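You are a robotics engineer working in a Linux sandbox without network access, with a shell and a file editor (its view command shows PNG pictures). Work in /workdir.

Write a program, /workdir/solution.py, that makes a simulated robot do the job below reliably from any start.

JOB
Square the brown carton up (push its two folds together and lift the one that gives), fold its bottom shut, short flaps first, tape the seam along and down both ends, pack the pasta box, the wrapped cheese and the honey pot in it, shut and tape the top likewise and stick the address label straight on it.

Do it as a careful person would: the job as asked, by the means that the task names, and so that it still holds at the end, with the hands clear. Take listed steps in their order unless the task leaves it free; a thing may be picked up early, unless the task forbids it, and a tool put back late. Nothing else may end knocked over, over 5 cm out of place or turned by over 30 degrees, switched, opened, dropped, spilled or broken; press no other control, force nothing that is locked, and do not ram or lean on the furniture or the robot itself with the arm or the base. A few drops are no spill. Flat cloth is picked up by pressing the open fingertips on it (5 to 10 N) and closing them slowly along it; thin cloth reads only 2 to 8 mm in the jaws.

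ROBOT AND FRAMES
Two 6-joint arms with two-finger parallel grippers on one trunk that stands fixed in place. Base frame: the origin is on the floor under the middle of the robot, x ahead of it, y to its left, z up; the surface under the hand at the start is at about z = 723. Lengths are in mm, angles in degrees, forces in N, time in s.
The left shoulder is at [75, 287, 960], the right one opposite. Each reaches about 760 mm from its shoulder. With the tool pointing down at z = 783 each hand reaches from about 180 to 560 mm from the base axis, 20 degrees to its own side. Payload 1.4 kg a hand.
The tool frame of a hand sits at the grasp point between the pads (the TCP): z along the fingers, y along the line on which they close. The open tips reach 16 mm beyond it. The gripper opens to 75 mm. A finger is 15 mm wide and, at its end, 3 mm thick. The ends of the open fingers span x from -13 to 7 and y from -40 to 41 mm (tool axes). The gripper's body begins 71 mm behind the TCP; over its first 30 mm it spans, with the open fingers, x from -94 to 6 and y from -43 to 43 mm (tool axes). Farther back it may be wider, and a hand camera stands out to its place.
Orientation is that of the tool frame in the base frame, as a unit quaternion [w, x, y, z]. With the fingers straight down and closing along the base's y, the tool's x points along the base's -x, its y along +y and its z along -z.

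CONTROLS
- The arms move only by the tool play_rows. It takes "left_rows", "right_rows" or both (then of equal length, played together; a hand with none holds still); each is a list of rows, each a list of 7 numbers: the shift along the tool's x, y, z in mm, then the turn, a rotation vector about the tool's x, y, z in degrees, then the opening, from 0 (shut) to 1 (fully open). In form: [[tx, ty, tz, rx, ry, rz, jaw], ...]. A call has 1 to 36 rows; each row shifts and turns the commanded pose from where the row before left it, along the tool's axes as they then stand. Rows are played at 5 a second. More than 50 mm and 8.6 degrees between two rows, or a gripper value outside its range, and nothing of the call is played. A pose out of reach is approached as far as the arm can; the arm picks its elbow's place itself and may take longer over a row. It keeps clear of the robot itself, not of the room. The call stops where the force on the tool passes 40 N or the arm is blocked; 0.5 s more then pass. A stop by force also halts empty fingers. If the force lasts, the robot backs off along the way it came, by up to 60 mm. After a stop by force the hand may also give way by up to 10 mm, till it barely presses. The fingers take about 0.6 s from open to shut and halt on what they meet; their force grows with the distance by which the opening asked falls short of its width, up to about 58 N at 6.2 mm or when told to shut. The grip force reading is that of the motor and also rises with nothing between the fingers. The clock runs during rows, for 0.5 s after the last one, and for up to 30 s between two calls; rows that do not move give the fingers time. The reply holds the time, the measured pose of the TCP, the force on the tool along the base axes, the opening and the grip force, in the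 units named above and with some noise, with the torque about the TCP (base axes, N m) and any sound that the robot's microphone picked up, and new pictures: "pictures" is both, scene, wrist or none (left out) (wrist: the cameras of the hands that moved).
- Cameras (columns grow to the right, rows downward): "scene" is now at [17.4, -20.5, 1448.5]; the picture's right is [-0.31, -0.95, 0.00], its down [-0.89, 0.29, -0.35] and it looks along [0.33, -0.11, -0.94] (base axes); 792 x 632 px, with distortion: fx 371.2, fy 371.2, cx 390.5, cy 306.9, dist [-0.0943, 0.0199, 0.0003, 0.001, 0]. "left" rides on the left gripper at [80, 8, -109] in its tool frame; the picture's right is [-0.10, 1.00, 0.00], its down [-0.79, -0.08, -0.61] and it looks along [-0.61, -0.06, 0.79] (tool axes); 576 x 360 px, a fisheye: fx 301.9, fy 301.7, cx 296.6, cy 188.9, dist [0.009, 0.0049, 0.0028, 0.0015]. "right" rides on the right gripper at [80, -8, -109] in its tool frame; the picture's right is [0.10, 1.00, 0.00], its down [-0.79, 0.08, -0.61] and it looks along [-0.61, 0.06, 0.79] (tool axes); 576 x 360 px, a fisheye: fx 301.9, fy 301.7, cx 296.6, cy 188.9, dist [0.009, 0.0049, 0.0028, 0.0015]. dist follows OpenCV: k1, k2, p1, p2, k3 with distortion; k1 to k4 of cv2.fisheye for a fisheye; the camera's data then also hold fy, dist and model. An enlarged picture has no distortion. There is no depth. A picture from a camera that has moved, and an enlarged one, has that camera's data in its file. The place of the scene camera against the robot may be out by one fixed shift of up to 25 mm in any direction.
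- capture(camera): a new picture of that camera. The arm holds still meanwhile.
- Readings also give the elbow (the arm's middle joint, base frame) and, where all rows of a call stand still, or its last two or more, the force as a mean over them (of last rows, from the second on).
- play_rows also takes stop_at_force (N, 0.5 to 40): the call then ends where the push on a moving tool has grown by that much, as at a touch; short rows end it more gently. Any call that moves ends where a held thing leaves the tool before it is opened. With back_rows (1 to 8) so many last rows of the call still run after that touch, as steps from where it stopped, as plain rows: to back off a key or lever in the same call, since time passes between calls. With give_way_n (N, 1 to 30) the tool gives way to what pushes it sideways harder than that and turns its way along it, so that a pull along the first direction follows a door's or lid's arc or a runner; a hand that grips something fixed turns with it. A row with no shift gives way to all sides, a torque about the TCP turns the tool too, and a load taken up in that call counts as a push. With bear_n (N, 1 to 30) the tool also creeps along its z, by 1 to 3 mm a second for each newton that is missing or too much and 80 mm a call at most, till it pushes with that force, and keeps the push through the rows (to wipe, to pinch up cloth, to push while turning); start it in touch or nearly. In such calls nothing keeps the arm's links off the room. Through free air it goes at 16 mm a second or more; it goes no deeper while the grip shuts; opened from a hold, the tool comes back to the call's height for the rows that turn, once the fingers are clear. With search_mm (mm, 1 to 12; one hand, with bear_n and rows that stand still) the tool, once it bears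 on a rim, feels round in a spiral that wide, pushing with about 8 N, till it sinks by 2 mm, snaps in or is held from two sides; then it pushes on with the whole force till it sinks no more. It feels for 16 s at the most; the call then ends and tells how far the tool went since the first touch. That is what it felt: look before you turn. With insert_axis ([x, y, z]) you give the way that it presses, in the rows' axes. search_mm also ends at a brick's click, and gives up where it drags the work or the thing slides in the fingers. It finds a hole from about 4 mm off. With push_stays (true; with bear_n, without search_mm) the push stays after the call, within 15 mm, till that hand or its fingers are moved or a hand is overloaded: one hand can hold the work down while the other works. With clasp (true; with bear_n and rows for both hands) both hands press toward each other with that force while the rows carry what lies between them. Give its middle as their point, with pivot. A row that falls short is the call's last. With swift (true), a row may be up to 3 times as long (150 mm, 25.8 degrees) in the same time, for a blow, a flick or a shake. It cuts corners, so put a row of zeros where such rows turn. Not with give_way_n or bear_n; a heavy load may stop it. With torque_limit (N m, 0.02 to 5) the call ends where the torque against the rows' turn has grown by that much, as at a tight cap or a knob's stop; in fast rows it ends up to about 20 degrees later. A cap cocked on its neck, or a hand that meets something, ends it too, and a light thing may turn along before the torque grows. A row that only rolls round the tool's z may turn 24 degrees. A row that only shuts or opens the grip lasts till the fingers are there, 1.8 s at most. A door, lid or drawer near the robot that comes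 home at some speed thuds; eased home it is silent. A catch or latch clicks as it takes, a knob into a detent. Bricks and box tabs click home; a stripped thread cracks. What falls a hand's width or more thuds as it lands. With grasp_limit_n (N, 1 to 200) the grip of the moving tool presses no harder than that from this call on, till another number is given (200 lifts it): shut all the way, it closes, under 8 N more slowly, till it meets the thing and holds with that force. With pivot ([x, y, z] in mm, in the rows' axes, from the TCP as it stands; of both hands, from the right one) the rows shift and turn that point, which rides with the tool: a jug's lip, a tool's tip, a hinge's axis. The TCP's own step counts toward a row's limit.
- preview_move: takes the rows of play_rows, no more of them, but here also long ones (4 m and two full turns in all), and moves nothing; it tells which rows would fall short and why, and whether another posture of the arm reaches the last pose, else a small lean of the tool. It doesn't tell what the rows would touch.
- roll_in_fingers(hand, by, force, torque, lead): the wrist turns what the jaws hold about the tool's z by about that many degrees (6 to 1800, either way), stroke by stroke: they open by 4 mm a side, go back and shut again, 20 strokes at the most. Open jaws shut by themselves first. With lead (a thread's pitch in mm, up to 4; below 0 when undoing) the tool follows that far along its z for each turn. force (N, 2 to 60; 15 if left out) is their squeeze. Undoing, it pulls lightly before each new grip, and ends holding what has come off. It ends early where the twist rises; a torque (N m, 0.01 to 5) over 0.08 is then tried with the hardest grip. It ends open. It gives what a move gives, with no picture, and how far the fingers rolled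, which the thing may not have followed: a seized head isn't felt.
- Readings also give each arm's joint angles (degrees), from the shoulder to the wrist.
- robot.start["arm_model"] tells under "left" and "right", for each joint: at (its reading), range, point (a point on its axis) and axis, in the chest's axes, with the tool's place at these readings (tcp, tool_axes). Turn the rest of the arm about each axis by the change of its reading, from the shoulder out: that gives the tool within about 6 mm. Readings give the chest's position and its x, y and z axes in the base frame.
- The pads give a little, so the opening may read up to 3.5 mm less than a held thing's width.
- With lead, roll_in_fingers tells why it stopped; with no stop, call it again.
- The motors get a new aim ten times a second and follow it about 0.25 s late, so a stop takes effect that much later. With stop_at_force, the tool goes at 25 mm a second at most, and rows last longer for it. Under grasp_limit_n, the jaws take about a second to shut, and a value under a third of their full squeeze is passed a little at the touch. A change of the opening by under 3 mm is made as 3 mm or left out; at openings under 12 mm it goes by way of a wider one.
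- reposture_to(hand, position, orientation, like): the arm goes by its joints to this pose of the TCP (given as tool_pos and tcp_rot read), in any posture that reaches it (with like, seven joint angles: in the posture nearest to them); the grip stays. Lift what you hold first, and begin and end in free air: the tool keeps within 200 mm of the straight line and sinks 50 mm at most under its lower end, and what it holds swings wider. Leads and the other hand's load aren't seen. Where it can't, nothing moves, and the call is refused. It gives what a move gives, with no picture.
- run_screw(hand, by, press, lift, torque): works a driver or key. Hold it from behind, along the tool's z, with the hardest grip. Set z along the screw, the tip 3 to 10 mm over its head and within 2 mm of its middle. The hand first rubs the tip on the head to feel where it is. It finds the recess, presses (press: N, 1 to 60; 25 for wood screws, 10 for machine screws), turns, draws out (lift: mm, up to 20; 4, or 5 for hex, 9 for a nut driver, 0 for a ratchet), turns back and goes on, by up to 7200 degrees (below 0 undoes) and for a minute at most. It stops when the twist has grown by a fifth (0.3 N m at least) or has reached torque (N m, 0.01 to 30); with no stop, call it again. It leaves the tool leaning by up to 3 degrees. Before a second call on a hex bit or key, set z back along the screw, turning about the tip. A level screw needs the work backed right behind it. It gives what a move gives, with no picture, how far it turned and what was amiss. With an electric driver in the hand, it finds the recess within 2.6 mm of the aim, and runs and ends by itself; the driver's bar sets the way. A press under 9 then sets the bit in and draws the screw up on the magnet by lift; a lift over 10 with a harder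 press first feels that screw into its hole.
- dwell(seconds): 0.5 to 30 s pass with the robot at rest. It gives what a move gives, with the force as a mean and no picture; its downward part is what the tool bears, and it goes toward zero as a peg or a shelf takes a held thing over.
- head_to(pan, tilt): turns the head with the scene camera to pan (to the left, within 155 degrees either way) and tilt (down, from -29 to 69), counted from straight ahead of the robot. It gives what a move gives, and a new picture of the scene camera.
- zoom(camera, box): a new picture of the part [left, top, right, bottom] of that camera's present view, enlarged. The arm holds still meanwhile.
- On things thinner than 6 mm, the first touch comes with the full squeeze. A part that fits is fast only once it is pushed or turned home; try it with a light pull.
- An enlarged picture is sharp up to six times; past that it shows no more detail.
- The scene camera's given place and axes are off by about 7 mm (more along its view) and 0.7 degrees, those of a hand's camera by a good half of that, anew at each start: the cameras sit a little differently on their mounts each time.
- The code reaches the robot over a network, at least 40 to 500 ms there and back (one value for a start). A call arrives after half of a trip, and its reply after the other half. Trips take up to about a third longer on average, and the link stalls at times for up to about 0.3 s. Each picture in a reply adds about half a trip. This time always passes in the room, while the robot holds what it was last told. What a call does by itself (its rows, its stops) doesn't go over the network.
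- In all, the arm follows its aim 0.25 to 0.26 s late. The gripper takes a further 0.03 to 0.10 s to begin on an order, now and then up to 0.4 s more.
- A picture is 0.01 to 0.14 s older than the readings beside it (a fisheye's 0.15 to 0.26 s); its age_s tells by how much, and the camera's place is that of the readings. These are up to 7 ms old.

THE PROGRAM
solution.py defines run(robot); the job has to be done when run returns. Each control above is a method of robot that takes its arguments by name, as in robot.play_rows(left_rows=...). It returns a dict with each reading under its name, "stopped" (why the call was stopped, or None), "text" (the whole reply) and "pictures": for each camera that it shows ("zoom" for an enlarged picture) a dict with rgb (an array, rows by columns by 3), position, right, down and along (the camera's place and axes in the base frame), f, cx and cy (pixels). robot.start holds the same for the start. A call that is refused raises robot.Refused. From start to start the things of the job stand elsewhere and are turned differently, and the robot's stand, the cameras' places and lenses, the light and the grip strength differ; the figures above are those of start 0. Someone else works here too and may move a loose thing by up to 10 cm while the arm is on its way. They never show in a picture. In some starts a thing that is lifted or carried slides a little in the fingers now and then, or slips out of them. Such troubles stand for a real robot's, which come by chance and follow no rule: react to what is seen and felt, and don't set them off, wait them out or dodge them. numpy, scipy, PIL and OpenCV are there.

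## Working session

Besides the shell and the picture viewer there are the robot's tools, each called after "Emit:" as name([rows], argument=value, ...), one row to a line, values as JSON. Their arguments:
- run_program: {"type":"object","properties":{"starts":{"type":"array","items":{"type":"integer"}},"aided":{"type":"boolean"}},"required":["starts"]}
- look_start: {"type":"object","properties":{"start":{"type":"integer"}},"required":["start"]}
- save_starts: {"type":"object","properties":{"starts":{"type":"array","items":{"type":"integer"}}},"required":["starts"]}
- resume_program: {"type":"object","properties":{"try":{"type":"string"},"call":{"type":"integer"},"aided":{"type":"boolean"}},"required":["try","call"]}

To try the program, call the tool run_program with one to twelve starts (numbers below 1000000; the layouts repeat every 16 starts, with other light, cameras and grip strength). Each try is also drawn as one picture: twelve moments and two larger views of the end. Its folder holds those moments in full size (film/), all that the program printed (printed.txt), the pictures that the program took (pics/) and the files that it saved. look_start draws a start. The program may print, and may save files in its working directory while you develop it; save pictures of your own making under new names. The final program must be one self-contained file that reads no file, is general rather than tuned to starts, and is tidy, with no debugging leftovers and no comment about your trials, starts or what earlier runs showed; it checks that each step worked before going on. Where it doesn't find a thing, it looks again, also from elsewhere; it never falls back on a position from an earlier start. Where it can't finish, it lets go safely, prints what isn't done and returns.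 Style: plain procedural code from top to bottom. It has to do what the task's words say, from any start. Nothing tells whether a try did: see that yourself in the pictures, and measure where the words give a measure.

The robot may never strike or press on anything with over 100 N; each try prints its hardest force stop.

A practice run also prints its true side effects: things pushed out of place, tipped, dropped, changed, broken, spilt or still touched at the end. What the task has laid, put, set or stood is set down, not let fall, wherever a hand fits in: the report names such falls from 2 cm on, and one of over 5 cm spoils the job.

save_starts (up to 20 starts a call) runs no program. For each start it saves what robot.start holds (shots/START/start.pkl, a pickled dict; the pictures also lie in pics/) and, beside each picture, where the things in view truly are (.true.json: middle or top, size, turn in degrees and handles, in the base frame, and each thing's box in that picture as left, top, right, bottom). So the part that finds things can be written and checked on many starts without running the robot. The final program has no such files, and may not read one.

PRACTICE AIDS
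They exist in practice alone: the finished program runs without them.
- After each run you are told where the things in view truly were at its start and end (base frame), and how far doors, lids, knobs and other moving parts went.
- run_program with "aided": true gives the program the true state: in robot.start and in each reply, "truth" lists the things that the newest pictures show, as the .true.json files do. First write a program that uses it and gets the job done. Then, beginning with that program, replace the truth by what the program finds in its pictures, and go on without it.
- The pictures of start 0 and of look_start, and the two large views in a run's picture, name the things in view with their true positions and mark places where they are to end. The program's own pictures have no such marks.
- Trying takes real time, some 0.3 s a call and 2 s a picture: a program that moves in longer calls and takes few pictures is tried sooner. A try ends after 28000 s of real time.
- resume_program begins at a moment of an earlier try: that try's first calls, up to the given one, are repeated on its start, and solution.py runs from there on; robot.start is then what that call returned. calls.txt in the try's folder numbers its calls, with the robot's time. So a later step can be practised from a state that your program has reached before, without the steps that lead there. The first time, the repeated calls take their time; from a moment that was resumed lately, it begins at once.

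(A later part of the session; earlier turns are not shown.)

View /workdir/pics/m.png

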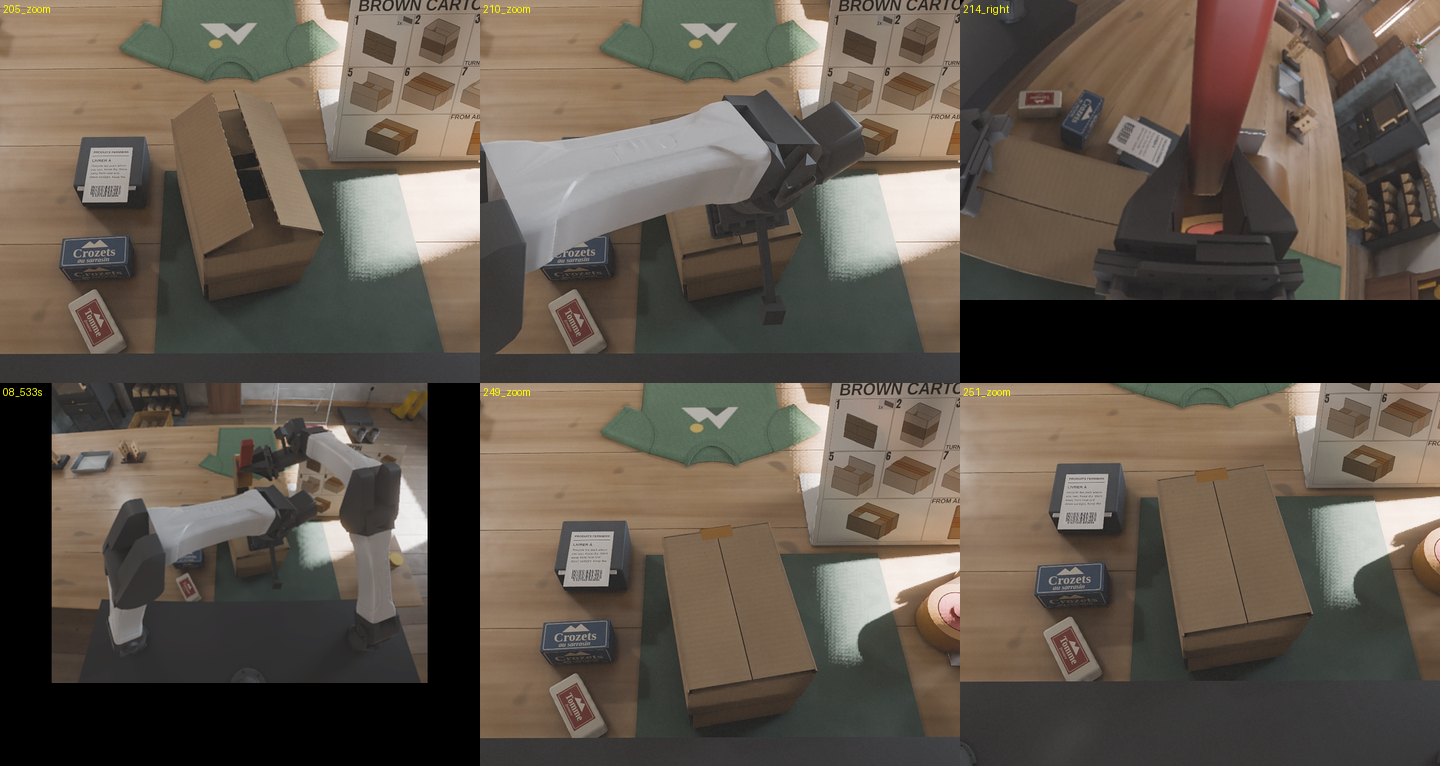

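```bash
cd /workdir && wc -l src/*.py && cat src/j_tape.py
```

```text
   187 src/a_geometry.py
   347 src/b_motion.py
   323 src/c_seeing.py
   146 src/d_calibrate.py
   154 src/e_carton.py
   151 src/f_look.py
   234 src/g_square.py
   158 src/h_turn.py
    99 src/i_flaps.py
   302 src/j_tape.py
    70 src/k_flip.py
   249 src/l_pack.py
    39 src/m_top.py
   115 src/n_label.py
    74 src/y_run.py
  2648 total
# ---------------------------------------------------------------- taping

GUN_BALLS = np.array([(x, 0, 29, 19) for x in (-48, -16, 16, 48)] + [(80, -5, 29, 25), (200, -18, 29, 32), (226, -26, 29, 28)]
                     + [(*ROLL + 30 * vec(cos(a), sin(a), 0), 31) for a in range(0, 360, 60)], float)
NEAR_END, WALL_REACH, PLATE_SLANT = -(LENGTH + BOARD) / 2, (LENGTH + BOARD) / 2 + ROLLER_RADIUS, 8
HUB = np.array([(ROLL[0], y, 57) for y in (4, 8, 12, 16)])


def hold_gun(place, axes):
    """Notes the pose that the tape gun has in the right hand."""
    ARM["right"]["load"] = {"name": "tape gun", "weight": 4.5, "middle": place + axes @ vec(95, 12, 29),
                            "balls": carried(GUN_BALLS, place, axes), "pose": (place, axes)}


def hub_tilt(least, most):
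    """The gun's tilt about the line of the jaws, from where the hand's camera sees the roll's hub between the fingers.

    The hub is a band that is redder than the roll on either side of it, and lighter than the roll's flank.
    """
    picture, (place, axes), (origin, own) = hand_picture("right"), pose_of("right"), WORLD["grasp"]["pose"]
    tilts = np.arange(least - 5, most + 7.5, 0.25)
    points = np.array([place + (origin + HUB @ own.T) @ (axes @ turn(Y * tilt)).T for tilt in tilts])
    red, light = (np.convolve(mean_seen(pixel_values(picture, (picture["light"] @ colour)[None], 0, points), 0), np.hanning(13) / 6, "same")
                  for colour in (vec(1, -2, 1), np.ones(3) / 3))
    band = (red - np.maximum(np.roll(red, 13), np.roll(red, -13)) + 0.3 * np.minimum(light - np.roll(light, -22), 0.6))[20:-30]
    #D save('inhand', picture, points[20 + band.argmax()]); print('  inhand', tilts[20 + band.argmax()] + 0.01, '%.2f' % band.max(), read_gap('right'), true_grasp())
    return tilts[20 + band.argmax()] if band.max() > 0.1 else None


def check_gun():
    """Allows for how the gun has slid in the fingers: it turns nose down at first, and then sinks toward their tips.

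    Once the handle has partly left the pads, the jaws close a little more.
    """
    if read_gap("right") < 12:
        raise Slip("the tape gun has slipped out of the fingers")
    grasp = WORLD["grasp"]
    narrower = read_gap("right") < grasp["gap"] - 0.25
    tilt = hub_tilt(grasp["tilt"] - 4, grasp["tilt"] + (36 if narrower else 12))
    slide = 0 if tilt is None else tilt - grasp["tilt"]
    origin, own = (turn(Y * min(slide, 10)) @ part for part in grasp["pose"])
    hold_gun(origin - own[:, 2] * 89 * sin(max(slide - 10, 0)), own)
    if slide > 10 or narrower and (tilt is None or abs(slide) > 3):
        raise Trouble("the tape gun has slid too far in the fingers")


def handle_way(gun):
    """The grasp at the front of the handle; close to the robot the hand stands more upright."""
    return choose([way(gun["place"] + gun["axes"] @ vec(along, 0, 26), pointing("right", pitch, yaw=gun["yaw"]), 55, TCP)
                   for along, pitch in ((40, 30), (42, 26), (44, 22), (45, 18))], lambda grasp: ease("right", [grasp]), 0.5)[0]


def take_gun():
    for _ in range(4):
        gun = find_thing("tape gun")
        travel("right", shifted(handle_way(gun), 65 * Z), rest=1.2)
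        gun = confirmed("right", "tape gun")
        if not gun:
            continue
        grasp = handle_way(gun)
        move({"right": [shifted(grasp, 40 * Z), grasp]}, mm=12, rest=0.6)
        settle("right", within=1.5)
        move({"right": [aim("right", jaw=0)]}, grasp_limit_n=200, rest=0.8)
        if abs(read_gap("right") - 22) < 5:
            place, axes = pose_of("right")
            hold_gun(axes.T @ (gun["place"] - place), axes.T @ gun["axes"])
            found = WORLD["things"].pop("tape gun")
            if norm(found["place"] - WORLD["homes"].setdefault("tape gun", found)["place"]) > 28 and "tape gun" not in WORLD["fallen"]:
                WORLD["homes"]["tape gun"] = found
            WORLD["grasp"] = {"pose": ARM["right"]["load"]["pose"], "gap": read_gap("right")}
            WORLD["grasp"]["tilt"] = hub_tilt(-2, 7) or 2
            move({"right": [aim("right", 10 * Z), above(aim("right"), 130)]}, mm=10, rest=1.2)
            return check_gun()
        move({"right": [aim("right", jaw=60)]}, rest=0.6)
        move({"right": [aim("right", 90 * Z)]})
    raise Trouble("the tape gun is not caught")


def on_top(carton, along, aside=0, up=0):
    return carton["middle"] + carton["axes"] @ vec(along, aside, HEIGHT / 2 + BOARD / 2 + up)


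def roller_way(carton, along, up, lean, ahead=0, down=0):
    """The gun with its roller in the plane of the seam, leaning from upright, and pressing ahead and down."""
    seam, across, _ = carton["axes"].T
    gun = np.column_stack([seam * sin(lean) - Z * cos(lean), seam * cos(lean) + Z * sin(lean), -across])
    origin, own = ARM["right"]["load"]["pose"]
    return way(on_top(carton, along, WORLD["steer"], up), gun @ own.T, 0, origin + own @ ROLLER, seam * ahead - Z * down)


def least_lean(carton, along, up, ahead=0, down=0):
    """How nearly upright the arm can hold the gun there."""
    return choose(range(18, 49, 2), lambda lean: ease("right", [roller_way(carton, along, up, lean, ahead, down)]), 1)[0]


def roller_at(carton):
    """Where the roller is: along the seam, beside it and above the top."""
    return (where("right", aim("right")["at"]) - on_top(carton, 0)) @ carton["axes"]


def roll_to(carton, along, lean, **others):
    """Rolls the gun along the top, and steers against what it has strayed from the seam."""
    move({"right": [roller_way(carton, along, ROLLER_RADIUS, lean, 0, 8)], **others}, mm=5, deg=3)
    WORLD["steer"] = np.clip(WORLD["steer"] - 0.6 * roller_at(carton)[1], -20, 20)
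    #D roller('roll', along, lean)


def heard(sound):
    return sum(sound in one for one in LINK["heard"])


def hold_flaps(carton):
    """Presses both long flaps down with the open left fingers, near the carton's near end."""
    def ways(along, pitch):
        return [way(on_top(carton, along, 0, up), pointing("left", pitch, roll, 0, yaw_of(carton)), jaw, vec(7, 0, 16), -newtons * Z)
                for up, roll, jaw, newtons in ((75, 16, JAW_SPAN, 0), (22, 3, JAW_SPAN, 6), (6, 0, 44, 8), (0, 0, 44, 18))]

    path = ways(*choose([(along, pitch) for along in (-95, -80, -65) for pitch in (30, 22, 38)], lambda c: ease("left", ways(*c)), 4)[0])
    travel("left", path[0])
    settle("left", within=2)
    move({"left": path[1:]}, mm=7, rest=0.4)
    #D tell('hold', off('left'), force('left'), read_gap('left'))


def start_tape(carton):
    """Presses the tape's end low on the far wall, with the gun as upright as the arm reaches, and rolls up to the edge."""
    def upright(out, up, newtons=0):
        return roller_way(carton, WALL_REACH + out, up, least_lean(carton, WALL_REACH + out, up, -newtons), -newtons)

    WORLD["steer"], hold = 0, aim("left")
    travel("right", roller_way(carton, 70, 75, 40), rest=0)
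    move({"right": [upright(14, 30)]}, mm=14, deg=4, rest=0.6)
    for newtons, WORLD["steer"] in ((11, 0), (14, 0), (13, 8), (13, -8)):
        check_gun()
        before = heard("rip")
        deepest = min(42, ROLLER_RADIUS / np.tan(np.radians(least_lean(carton, WALL_REACH, -30, -newtons) - PLATE_SLANT)))
        move({"right": [upright(14, 0), upright(12, -deepest)]}, mm=8, deg=3, rest=0.6)
        settle("right", within=2)
        braced = {**hold, "push": hold["push"] + 0.7 * newtons * carton["axes"][:, 0]}
        for up, part in zip(np.linspace(-deepest, -4, 5), (1, 1, 1, 0.85, 0.7)):
            move({"left": [braced], "right": [upright(0, up, part * newtons)]}, mm=4, deg=3, rest=0.2)
            #D roller('wall', newtons, up, least_lean(carton, WALL_REACH, up, -newtons))
            if roller_at(carton)[2] > -8:
                break
        if heard("rip") > before:
            return
        move({"left": [hold] * 2, "right": [upright(10, -4), upright(14, 30)]}, mm=6)
    raise Trouble("the tape does not take on the carton's end")


def climb_edge(carton):
    """Rolls up over the far edge, and bears down only when the roller is over it."""
    lean, hold = least_lean(carton, WALL_REACH, 12), aim("left")
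    for up in (14, 20, 26, 32):
        move({"right": [roller_way(carton, WALL_REACH - 4, up - 4, lean, -5), roller_way(carton, 108, up, lean)]}, mm=4, deg=3, rest=0.4)
        #D roller('edge', up)
        if roller_at(carton)[0] < 118:
            return move({"left": [{**hold, "push": hold["push"] * Z}], "right": [roller_way(carton, 100, ROLLER_RADIUS, lean, 0, 8)]}, mm=4)
    raise Trouble("the roller does not get over the carton's edge")


def push_under_roller(carton):
    """The left fingertips push the carton ahead under the roller, to where the gun can get down its near end."""
    seam, across, _ = carton["axes"].T
    depth = min(75, on_top(carton, 0)[2] - MAT_Z - 55)
    start = way(on_top(carton, -LENGTH / 2 - BOARD / 2, 0, -depth), pointing("left", 30, 0, -90, yaw_of(carton)), 0)
    travel("left", shifted(start, -16 * seam))
    roll_to(carton, 30, least_lean(carton, 30, ROLLER_RADIUS, 0, 8))
    settle("left", within=2)
    move({"left": [start, shifted(start, push=5 * seam)]}, mm=6)
    ahead = choose([moved(carton, carton["middle"] + seam * (x - carton["middle"][0]) / seam[0], np.eye(3)) for x in (515, 525)],
                   lambda there: ease("right", [roller_way(there, -WALL_REACH, -56, 57, 12)]), 0)[0]
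    roll_to(ahead, 0, least_lean(ahead, 0, ROLLER_RADIUS, 0, 8), left=[aim("left", ahead["middle"] - carton["middle"], push=8 * seam + Z)])
    WORLD["carton"] = moved(carton, ahead["middle"] + seam * (seam @ lag("left")), np.eye(3))
    #D print('  pushed', off('left'), force('left'))
    move({"left": [aim("left", -20 * seam, push=0 * Z), aim("left", 60 * Z + 130 * across - 40 * seam, push=0 * Z)]}, mm=15)
    park("left")
    return track_carton(WORLD["carton"])


def hold_top(carton):
    """Holds the carton down with the left fingers, behind the roller and in line with its push."""
    def pressing(along, pitch, spin):
        return way(on_top(carton, along, 6), pointing("left", pitch, 35, spin, yaw_of(carton)), 0, TIP, -12 * Z)

    room = room_for("left", 0)
    choice = choose([(along, pitch, spin) for along in (10, 25, 40) for pitch in (25, 15, 35) for spin in (-45, -70)],
                    lambda c: room(joints_at("left", shifted(pressing(*c), 35 * Z))), 25)[0]
    hold = pressing(*choice)
    travel("left", shifted(hold, 40 * Z, push=0 * Z))
    settle("left", within=2)
    move({"left": [shifted(hold, 3 * Z, push=0 * Z), hold]}, mm=6)
    #D print('  hold top', choice, off('left'), force('left'))


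def roll_on(carton, along, goal, step):
    """Rolls on, step by step, till the roller has truly come to the goal; gives where it was sent for that."""
    while roller_at(carton)[0] > goal and along > goal - 30:
        along -= step
        roll_to(carton, along, 55)
    return along


def end_tape(carton, along):
    """Rolls off the near edge and down the wall, and tilts the gun till it cuts."""
    for along in np.arange(roll_on(carton, along, -105, 6) - 7, -165, -5):
        move({"right": [roller_way(carton, along, ROLLER_RADIUS, 55, 0, 4)]}, mm=3, rest=0.2)
        #D roller('corner', along)
        if roller_at(carton)[2] < -6:
            break
    move({"right": [roller_way(carton, -WALL_REACH - 4, -18, 57)]}, mm=4)
    cuts, hold = heard("snap"), aim("left")
    braced = {**hold, "push": hold["push"] - 9 * carton["axes"][:, 0]}
    for up in (-20, -32, -44, -56):
        move({"left": [braced], "right": [roller_way(carton, -WALL_REACH, up, 57, 12)]}, mm=4, rest=0.2)
        #D roller('wall', up)
    for lean in (44, 38, 32, 26):
        move({"right": [roller_way(carton, -WALL_REACH, -58, lean, 10)]}, mm=4, deg=2, rest=0.4)
        #D roller('cut', lean)
        if heard("snap") > cuts:
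            break
    move({"left": [hold] * 2, "right": [roller_way(carton, -WALL_REACH - 16, up, 42) for up in (-50, 0)]}, mm=10, deg=4)
    move({"right": [roller_way(carton, -WALL_REACH - 10, 45, 40)]}, mm=15)
    move({"left": [aim("left", 45 * Z, push=0 * Z)]}, mm=12)


def finish_strip(carton, start):
    """Rolls on from a place on the seam to low on the near end."""
    for along in np.arange(-60, start - 10, 35)[::-1]:
        roll_to(carton, along, np.interp(along, (-60, -25), (52, 44)))
    along, WORLD["laid"] = roll_on(carton, -60, -85, 14), -70
    hold_top(carton)
    check_gun()
    end_tape(track_carton(carton), along)
    WORLD["laid"] = -LENGTH / 2


def lay_strip():
    """Lays one strip from low on the far end over the seam to low on the near end."""
    WORLD["laid"] = np.inf
    hold_flaps(look_at_carton(flaps=(2, 2, 8, 8)))
    carton = track_carton({**WORLD["carton"], "upper": SHUT})
    start_tape(carton)
    climb_edge(carton)
    for along in (78, 55):
        roll_to(carton, along, least_lean(carton, along, ROLLER_RADIUS, 0, 8))
    WORLD["laid"] = 45
    move({"left": [aim("left", 16 * Z, push=0 * Z), aim("left", 22 * Z - 45 * carton["axes"][:, 0], push=0 * Z)]}, mm=12)
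    finish_strip(push_under_roller(carton), 0)


def patch_strip(start):
    """Lays a second strip from a place on the seam on."""
    carton, WORLD["steer"] = look_at_carton(flaps=0), 0
    too_near = carton["middle"][0] < 490
    start = max(start, 70) if too_near else start
    travel("right", roller_way(carton, start, 60, 46))
    check_gun()
    move({"right": [roller_way(carton, start, ROLLER_RADIUS + 10, 46)]}, mm=10, rest=0.4)
    settle("right", within=2)
    move({"right": [roller_way(carton, start, ROLLER_RADIUS, 46, 0, 13)]}, mm=4, rest=0.6)
    if too_near:
        roll_to(carton, 45, 36)
        carton, start = push_under_roller(carton), 0
    finish_strip(carton, start)


def first_bare_spot(carton):
    """How far along the seam the tape is first missing, on the top or down the near end; nothing if it is whole.

    The tape is redder than the card or, where it mirrors the mat, lighter.
    """
    picture = scene_picture(on_top(carton, 0, 0, -20), 190)

    def contrast(along, up):
        rows = [[np.array([on_top(carton, along, s * aside, up) for aside in row]) for row in ((7, 12, 17), (35, 45, 55))] for s in (-1, 1)]
        return max(min(colour_contrast(picture, vec(*colour), *row) for row in rows) for colour in ((1, 0, -1), (1, 0, 0)))

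    spots = [(along, 0) for along in range(110, -111, -10)] + [(NEAR_END, -depth) for depth in range(10, 36, 5)]
    #D save('tape', picture); print('  tape', *['%.0f' % (100 * contrast(*spot)) for spot in spots[:23:2] + [(-124, -depth) for depth in range(10, 100, 8)]])
    return next((along for along, up in spots if contrast(along, up) < 0.04), None)


def tape_seam():
    """Tapes the folded flaps down, and mends the strip till it is whole."""
    mended = None
    for _ in range(4):
        bare = first_bare_spot(WORLD["carton"]) if is_shut(WORLD["carton"]) else LENGTH
        if bare == mended == NEAR_END:
            return print("The tape was laid down the near end twice, but cannot be seen there.")
        if bare is None and "tape gun" not in WORLD["fallen"]:
            return
        take_gun()
        if bare is not None and bare > 70:
            lay_strip()
        elif bare is not None:
            patch_strip(max(bare + 40, -40))
        park("left")
        put_back("right")
        look_at_top()
        mended = bare
    raise Trouble("the tape has not taken all along")
```

```bash
cd /workdir && cat src/b_motion.py
```

```text
# ---------------------------------------------------------------- moving

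LINK = {"robot": None, "reading": None, "heard": []}
WORLD = {"scene": (np.eye(3), np.zeros(3)), "mat": vec(420, 0, MAT_Z), "carton": None, "things": {}, "homes": {},
         "placed": [], "fallen": set(), "pan": None, "laid": np.inf}
ARM = {hand: {} for hand in SIDE}
MOST_LEAD = 108.0


def call(name, **arguments):
    """Uses one of the robot's controls, and keeps its readings and what it heard."""
    try:
        reply = getattr(LINK["robot"], name)(**arguments)
    except LINK["robot"].Refused as refusal:
        raise Trouble(f"{name} was refused: {refusal}")
    if "left_tool_pos" in reply:
        LINK["reading"] = reply
    for line in reply["text"].splitlines():
        if line.startswith("heard:"):
            LINK["heard"] += [sound.strip() for sound in line[6:].split(",")]
    return reply


def read_pose(hand):
    w, x, y, z = LINK["reading"][hand + "_tcp_rot"]
    return vec(*LINK["reading"][hand + "_tool_pos"]), Rotation.from_quat([x, y, z, w]).as_matrix()


def read_joints(hand):
    return joints_for(hand, *read_pose(hand))


def read_gap(hand):
    return LINK["reading"][hand + "_finger_gap"]


def true_pose(hand, q, errors=None):
    """Where the tool is when the joints read q. Errors: six of the joints, then shift and tilt of the root."""
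    errors = ARM[hand]["errors"] if errors is None else errors
    place, axes = chain(hand, q + errors[:6])[:2]
    tilt = turn(vec(*errors[9:11], 0))
    return ROOT[hand] + errors[6:9] + tilt @ (place - ROOT[hand]), tilt @ axes


def pose_of(hand):
    return true_pose(hand, read_joints(hand))


def where(hand, at=TIP):
    place, axes = pose_of(hand)
    return place + axes @ at


def way(place, axes, jaw=None, at=TIP, push=np.zeros(3)):
    """A way point: the tool's point `at` is at the place and pushes with a force; the jaws' gap is in mm."""
    return {"place": place, "axes": axes, "jaw": jaw, "at": at, "push": push}


def shifted(point, shift=np.zeros(3), **changes):
    return {**point, "place": point["place"] + shift, **changes}


def aim(hand, shift=np.zeros(3), **changes):
    """The way point that the hand was last sent to, with changes."""
    return shifted(ARM[hand]["aim"], shift, **changes)


def joints_at(hand, point):
    """What the joints read at a way point."""
    errors = ARM[hand]["errors"]
    untilt = turn(vec(*errors[9:11], 0)).T
    place = point["place"] - point["axes"] @ point["at"] - ROOT[hand] - errors[6:9]
    return joints_for(hand, ROOT[hand] + untilt @ place, untilt @ point["axes"]) - errors[:6]


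def way_at(hand, q, jaw, at=TIP):
    place, axes = true_pose(hand, q)
    return way(place + axes @ at, axes, jaw, at)


def led_joints(hand, point):
    """The joint angles that bring the soft arm to a way point: they lead by what each joint bears, as far as the robot allows."""
    q, load = joints_at(hand, point), ARM[hand]["load"]
    torque = levers(hand, q, point["at"]) @ point["push"]
    if load:
        torque += levers(hand, q, load["middle"]) @ Z * load["weight"]
    give = torque / 1000 / STIFFNESS
    return q + np.degrees(give) * MOST_LEAD / max(norm(give @ levers(hand, q, TCP)), MOST_LEAD)


def command_for(hand, point):
    """The joint angles to ask for; where the wrist is at a limit, the point keeps its place and the tool leans."""
    wanted = led_joints(hand, point) + ARM[hand]["trim"]
    q = np.clip(wanted, LOWEST + 0.7, HIGHEST - 0.7)
    lever = levers(hand, q, point["at"])
    q[:3] += np.linalg.lstsq(lever[:3].T, (wanted - q) @ lever, rcond=0.05)[0]
    return q


def take_over(hand):
    """Goes on from where the hand is, as the robot does at the start and after a stop."""
    arm = ARM[hand]
    arm.update(sent=read_pose(hand), aim=way_at(hand, read_joints(hand), arm["aim"]["jaw"], arm["aim"]["at"]), adrift=True)


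def fall_short(hand, mm, deg):
    """Goes on from the nearest pose in reach, as the robot does; it lies by so much from the pose asked for."""
    place, axes = ARM[hand]["sent"]
    near_place, near_axes = chain(hand, read_joints(hand) + command_for(hand, aim(hand)) - joints_at(hand, aim(hand)))[:2]
    ARM[hand].update(sent=(place + mm * unit(near_place - place), axes @ turn(deg * unit(turn_of(axes.T @ near_axes)))), adrift=True)


def fall_in(hand):
    """Rows are relative, so after a stop the robot's aim is known only roughly. This sets it anew, where the robot allows."""
    place, axes = ARM[hand]["sent"]
    with contextlib.suppress(Trouble):
        call("reposture_to", hand=hand, position=place.tolist(), orientation=np.roll(Rotation.from_matrix(axes).as_quat(), 1).tolist(),
             like=LINK["reading"][hand + "_joint angles"])
        ARM[hand]["adrift"] = False


def rows_for(paths):
    """Rows for lists of way points. Each comes with the number of its point and the poses that it asks for."""
    poses = {hand: ARM[hand]["sent"] for hand in paths}
    for index, points in enumerate(zip(*paths.values())):
        goals = {hand: chain(hand, command_for(hand, point))[:2] for hand, point in zip(paths, points)}
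        steps = {hand: (goals[hand][0] - place, turn_of(axes.T @ goals[hand][1])) for hand, (place, axes) in poses.items()}
        parts = int(max(max(norm(shift) / 48, norm(twist) / 8.3) for shift, twist in steps.values())) + 1
        for _ in range(parts):
            row = {}
            for (hand, (shift, twist)), point in zip(steps.items(), points):
                place, axes = poses[hand]
                row[hand] = [*map(float, axes.T @ shift / parts), *map(float, twist / parts), float(np.clip(point["jaw"] / JAW_SPAN, 0, 1))]
                poses = {**poses, hand: (place + shift / parts, axes @ turn(twist / parts))}
            yield row, index, poses


def play(paths, rest=0, **options):
    """Plays lists of way points, one a row, for one hand or both, and waits for `rest` seconds.

    It passes over a point that is just out of reach, and goes on if a thing has only shifted in the fingers.
    """
    paths = {hand: points + points[-1:] * round(5 * rest) for hand, points in paths.items()}
    while all(paths.values()):
        rows = list(itertools.islice(rows_for(paths), 36))
        reply = call("play_rows", **{hand + "_rows": [row[hand] for row, _, _ in rows] for hand in paths}, **options)
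        loose = re.search(r"row (\d+) \((left|right) hand\): the held thing left", reply["text"])
        short = re.findall(r"(left|right) hand out of reach, [^:]*: row (\d+) .*?short by ([\d.]+) mm and ([\d.]+)", reply["text"])
        _, done, poses = rows[min(int(loose[1] if loose else short[0][1] if short else 36), len(rows)) - 1]
        for hand in paths:
            ARM[hand].update(sent=poses[hand], aim=paths[hand][done])
            if reply["stopped"]:
                take_over(hand)
        for hand, _, mm, deg in [] if reply["stopped"] else short:
            fall_short(hand, float(mm), float(deg))
        if loose:
            wait(1.5)
            if read_gap(loose[2]) < 0.3:
                raise Slip(f"the {loose[2]} hand has lost its hold")
        elif reply["stopped"] or any(float(one[2]) > 20 for one in short):
            raise Trouble(reply["stopped"] or "a pose was out of reach")
        for hand in paths:
            ARM[hand]["aim"] = paths[hand][done]
        passed = not loose and bool(short or len(rows) < 36)
        paths = {hand: points[done + passed:] for hand, points in paths.items()}


def move(paths, mm=20, deg=5, **options):
    """Moves one hand or both straight through their way points, by at most mm and deg a row."""
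    last = {hand: ARM[hand]["aim"] for hand in paths}
    fine = {hand: [] for hand in paths}
    for together in zip(*paths.values()):
        legs = {}
        for hand, b in zip(paths, together):
            a = last[hand]
            a = shifted(a, a["axes"] @ (b["at"] - a["at"]), at=b["at"])
            last[hand] = b = {**b, "jaw": a["jaw"] if b["jaw"] is None else b["jaw"]}
            legs[hand] = a, b, turn_of(a["axes"].T @ b["axes"])
        count = max(max((norm(b["place"] - a["place"]) + 2 * norm(b["push"] - a["push"])) / mm, norm(twist) / deg)
                    for a, b, twist in legs.values())
        for t in np.linspace(0, 1, int(count + 2 - 1e-6) if count > 1 else 2)[1:]:
            for hand, (a, b, twist) in legs.items():
                blend = {key: a[key] + (b[key] - a[key]) * t for key in ("place", "jaw", "push")}
                fine[hand].append({**b, **blend, "axes": a["axes"] @ turn(twist * t)})
    play(fine, **options)


def wait(seconds):
    while seconds > 0:
        call("dwell", seconds=float(np.clip(seconds, 0.5, 30)))
        seconds -= 30


def lag(hand):
    """How far a hand is from its aim."""
    return where(hand, aim(hand)["at"]) - aim(hand)["place"]


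def settle(*hands, within=1.0):
    """Brings free hands to their aim: what the joints fall short by is added to the command."""
    for _ in range(4):
        if all(norm(lag(hand)) < within for hand in hands):
            return
        for hand in hands:
            short = joints_at(hand, aim(hand)) - read_joints(hand)
            ARM[hand]["trim"] = np.clip(ARM[hand]["trim"] + 0.8 * short, -6, 6)
        play({hand: [aim(hand)] for hand in hands}, rest=0.6)


def body_balls(hand, q, jaw, loaded=True):
    """Balls that fill the hand, what it holds and the arm."""
    own = [hand_balls(hand, jaw)] + ([ARM[hand]["load"]["balls"]] if loaded and ARM[hand]["load"] else [])
    return np.vstack([carried(np.vstack(own), *true_pose(hand, q)), arm_balls(hand, q)])


def surroundings(but=None):
    """The things beside the mat as solids; whatever stands behind the mat counts as one wall that leans back."""
    x, y, _ = WORLD["mat"]
    solids = [block((near + back, -700, 0), (1200, left, top)) for back, top in ((0, 850), (30, 1000))
              for near, left in ((max(x + 180, 605), min(y, x - 410) + 10), (x + 180, y - 100))]
    return solids + [solid for name, thing in WORLD["things"].items() if name != but for solid in thing["solids"]]


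def carton_solids():
    return list(boards(WORLD["carton"]).values()) if WORLD["carton"] else []


def obstacles():
    """All that a hand on its way keeps clear of. Till the things are found, the table counts as higher."""
    table = block((WORLD["mat"][0] - 185, -700, 0), (1200, 900, MAT_Z if WORLD["things"] else 800))
    return [table, HEAD] + surroundings() + carton_solids()


def ease(hand, points, solids=None):
    """How well the way points suit an arm: its spare degrees, or half its room (mm) if that is less."""
    least = np.inf
    for point in points:
        least = min(least, spare(hand, led_joints(hand, point)))
        if solids and least > -10:
            least = min(least, gap_to_solids(body_balls(hand, joints_at(hand, point), point["jaw"] or 0), solids) / 2)
    return least


def choose(choices, worth, enough=7):
    """The first of the choices that is worth enough, or else the best."""
    best, most = None, -np.inf
    for choice in choices:
        value = worth(choice)
        if value > most:
            best, most = choice, value
        if most >= enough:
            break
    return best, most


def room_for(hand, jaw):
    """A function that tells how much room (mm) the arm has at given joint angles."""
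    solids, other = obstacles(), OTHER[hand]
    other_arm = body_balls(other, read_joints(other), read_gap(other))

    def room(q):
        balls = body_balls(hand, q, jaw)
        return min(gap_to_solids(balls, solids), gap_to_balls(balls, other_arm) - 15, 20 + 4 * spare(hand, q))
    return room


def route(hand, corners, pace):
    """Joint angles, one set a row, that ease from corner to corner."""
    path = []
    for a, b in zip(corners, corners[1:]):
        poses = [chain(hand, q)[:2] for q in np.linspace(a, b, 5)]
        length = sum(max(norm(p1 - p0) / 36, norm(turn_of(r0.T @ r1)) / 6.5) for (p0, r0), (p1, r1) in zip(poses, poses[1:]))
        t = np.linspace(0, 1, int(1.25 * length / pace) + 3)[1:]
        path += list(a + np.outer(t - 0.3 * np.sin(2 * np.pi * t) / (2 * np.pi), b - a))
    return path


def travel(hand, point, rest=0.6):
    """Takes a hand through free air to a way point, round whatever stands between."""
    jaw = aim(hand)["jaw"] if point["jaw"] is None else point["jaw"]
    start, end = (np.clip(joints_at(hand, p), LOWEST, HIGHEST) for p in (aim(hand), point))
    room = room_for(hand, max(jaw, read_gap(hand)))
    ends = [(chain(hand, q)[0], room(q)) for q in (start, end)]
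    load = ARM[hand]["load"]

    def lack(q):
        place, axes = chain(hand, q)[:2]
        wanted = min(22, *(there - 3 + 0.15 * norm(place - end_place) for end_place, there in ends))
        lean = np.degrees(np.arccos(np.clip(axes[2] @ load["up"], -1, 1))) - 40 if load and "up" in load else 0
        return max(wanted - room(q), lean)

    dice = np.random.default_rng(0)
    best, least = None, np.inf
    for attempt in range(600):
        stops = np.linspace(start, end, 2 + (attempt > 0) + (attempt > 150))
        stops[1:-1] += dice.normal(size=stops[1:-1].shape) * min(6 + attempt / 5, 30)
        path = route(hand, stops, 0.65 if load else 1)
        worst = 0
        for k in dice.permutation(len(path)):
            worst = max(worst, lack(path[k]))
            if worst >= least:
                break
        if worst < least:
            best, least = path, worst
        if least <= 0:
            break
    if least > 15:
        raise Trouble(f"the {hand} arm finds no way")
    ARM[hand]["trim"], middle = np.zeros(6), len(best) // 2
    path = [way_at(hand, q, jaw) for q in best[:-1]] + [{**point, "jaw": jaw}]
    if ARM[hand]["adrift"]:
        play({hand: path[:middle]})
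        fall_in(hand)
        path = path[middle:]
    play({hand: path}, rest=rest)


def park(*hands):
    """Takes the hands out to the sides, clear of the scene camera's view."""
    for hand in hands or SIDE:
        point = way(vec(330, 520 * SIDE[hand], 1000), pointing(hand, 10, yaw=35 * SIDE[hand]))
        if norm(aim(hand)["place"] - point["place"]) > 60:
            travel(hand, point, rest=0)


def above(point, up):
    """A way point above another; close to the robot it lies a little ahead, too."""
    return shifted(point, up * Z + X * np.clip(380 - (point["place"] - point["axes"] @ point["at"])[0], 0, 25))


def put_back(hand):
    """Sets what a hand holds down where it was taken."""
    name, (origin, own) = ARM[hand]["load"]["name"], ARM[hand]["load"]["pose"]
    home = WORLD["homes"][name]
    spots = [way(home["place"] + ahead * X, home["axes"] @ own.T, 0, origin) for ahead in (0, 8, 16)]
    lying = choose(spots, lambda point: ease(hand, [point]), -1)[0]
    travel(hand, above(lying, 110))
    move({hand: [shifted(lying, 16 * Z)]}, mm=12, rest=0.6)
    if norm(lag(hand)) < 12:
        settle(hand, within=2)
    move({hand: [lying]}, mm=4)
    ARM[hand]["load"], WORLD["things"][name] = None, home
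    WORLD["fallen"].discard(name)
    move({hand: [aim(hand)]}, rest=0.4)
    #D print('  down', off(hand), force(hand))
    move({hand: [aim(hand, jaw=min(read_gap(hand) + 33, JAW_SPAN))]}, rest=0.6)
    move({hand: [aim(hand, 50 * Z), above(aim(hand), 110)]}, mm=15)
```

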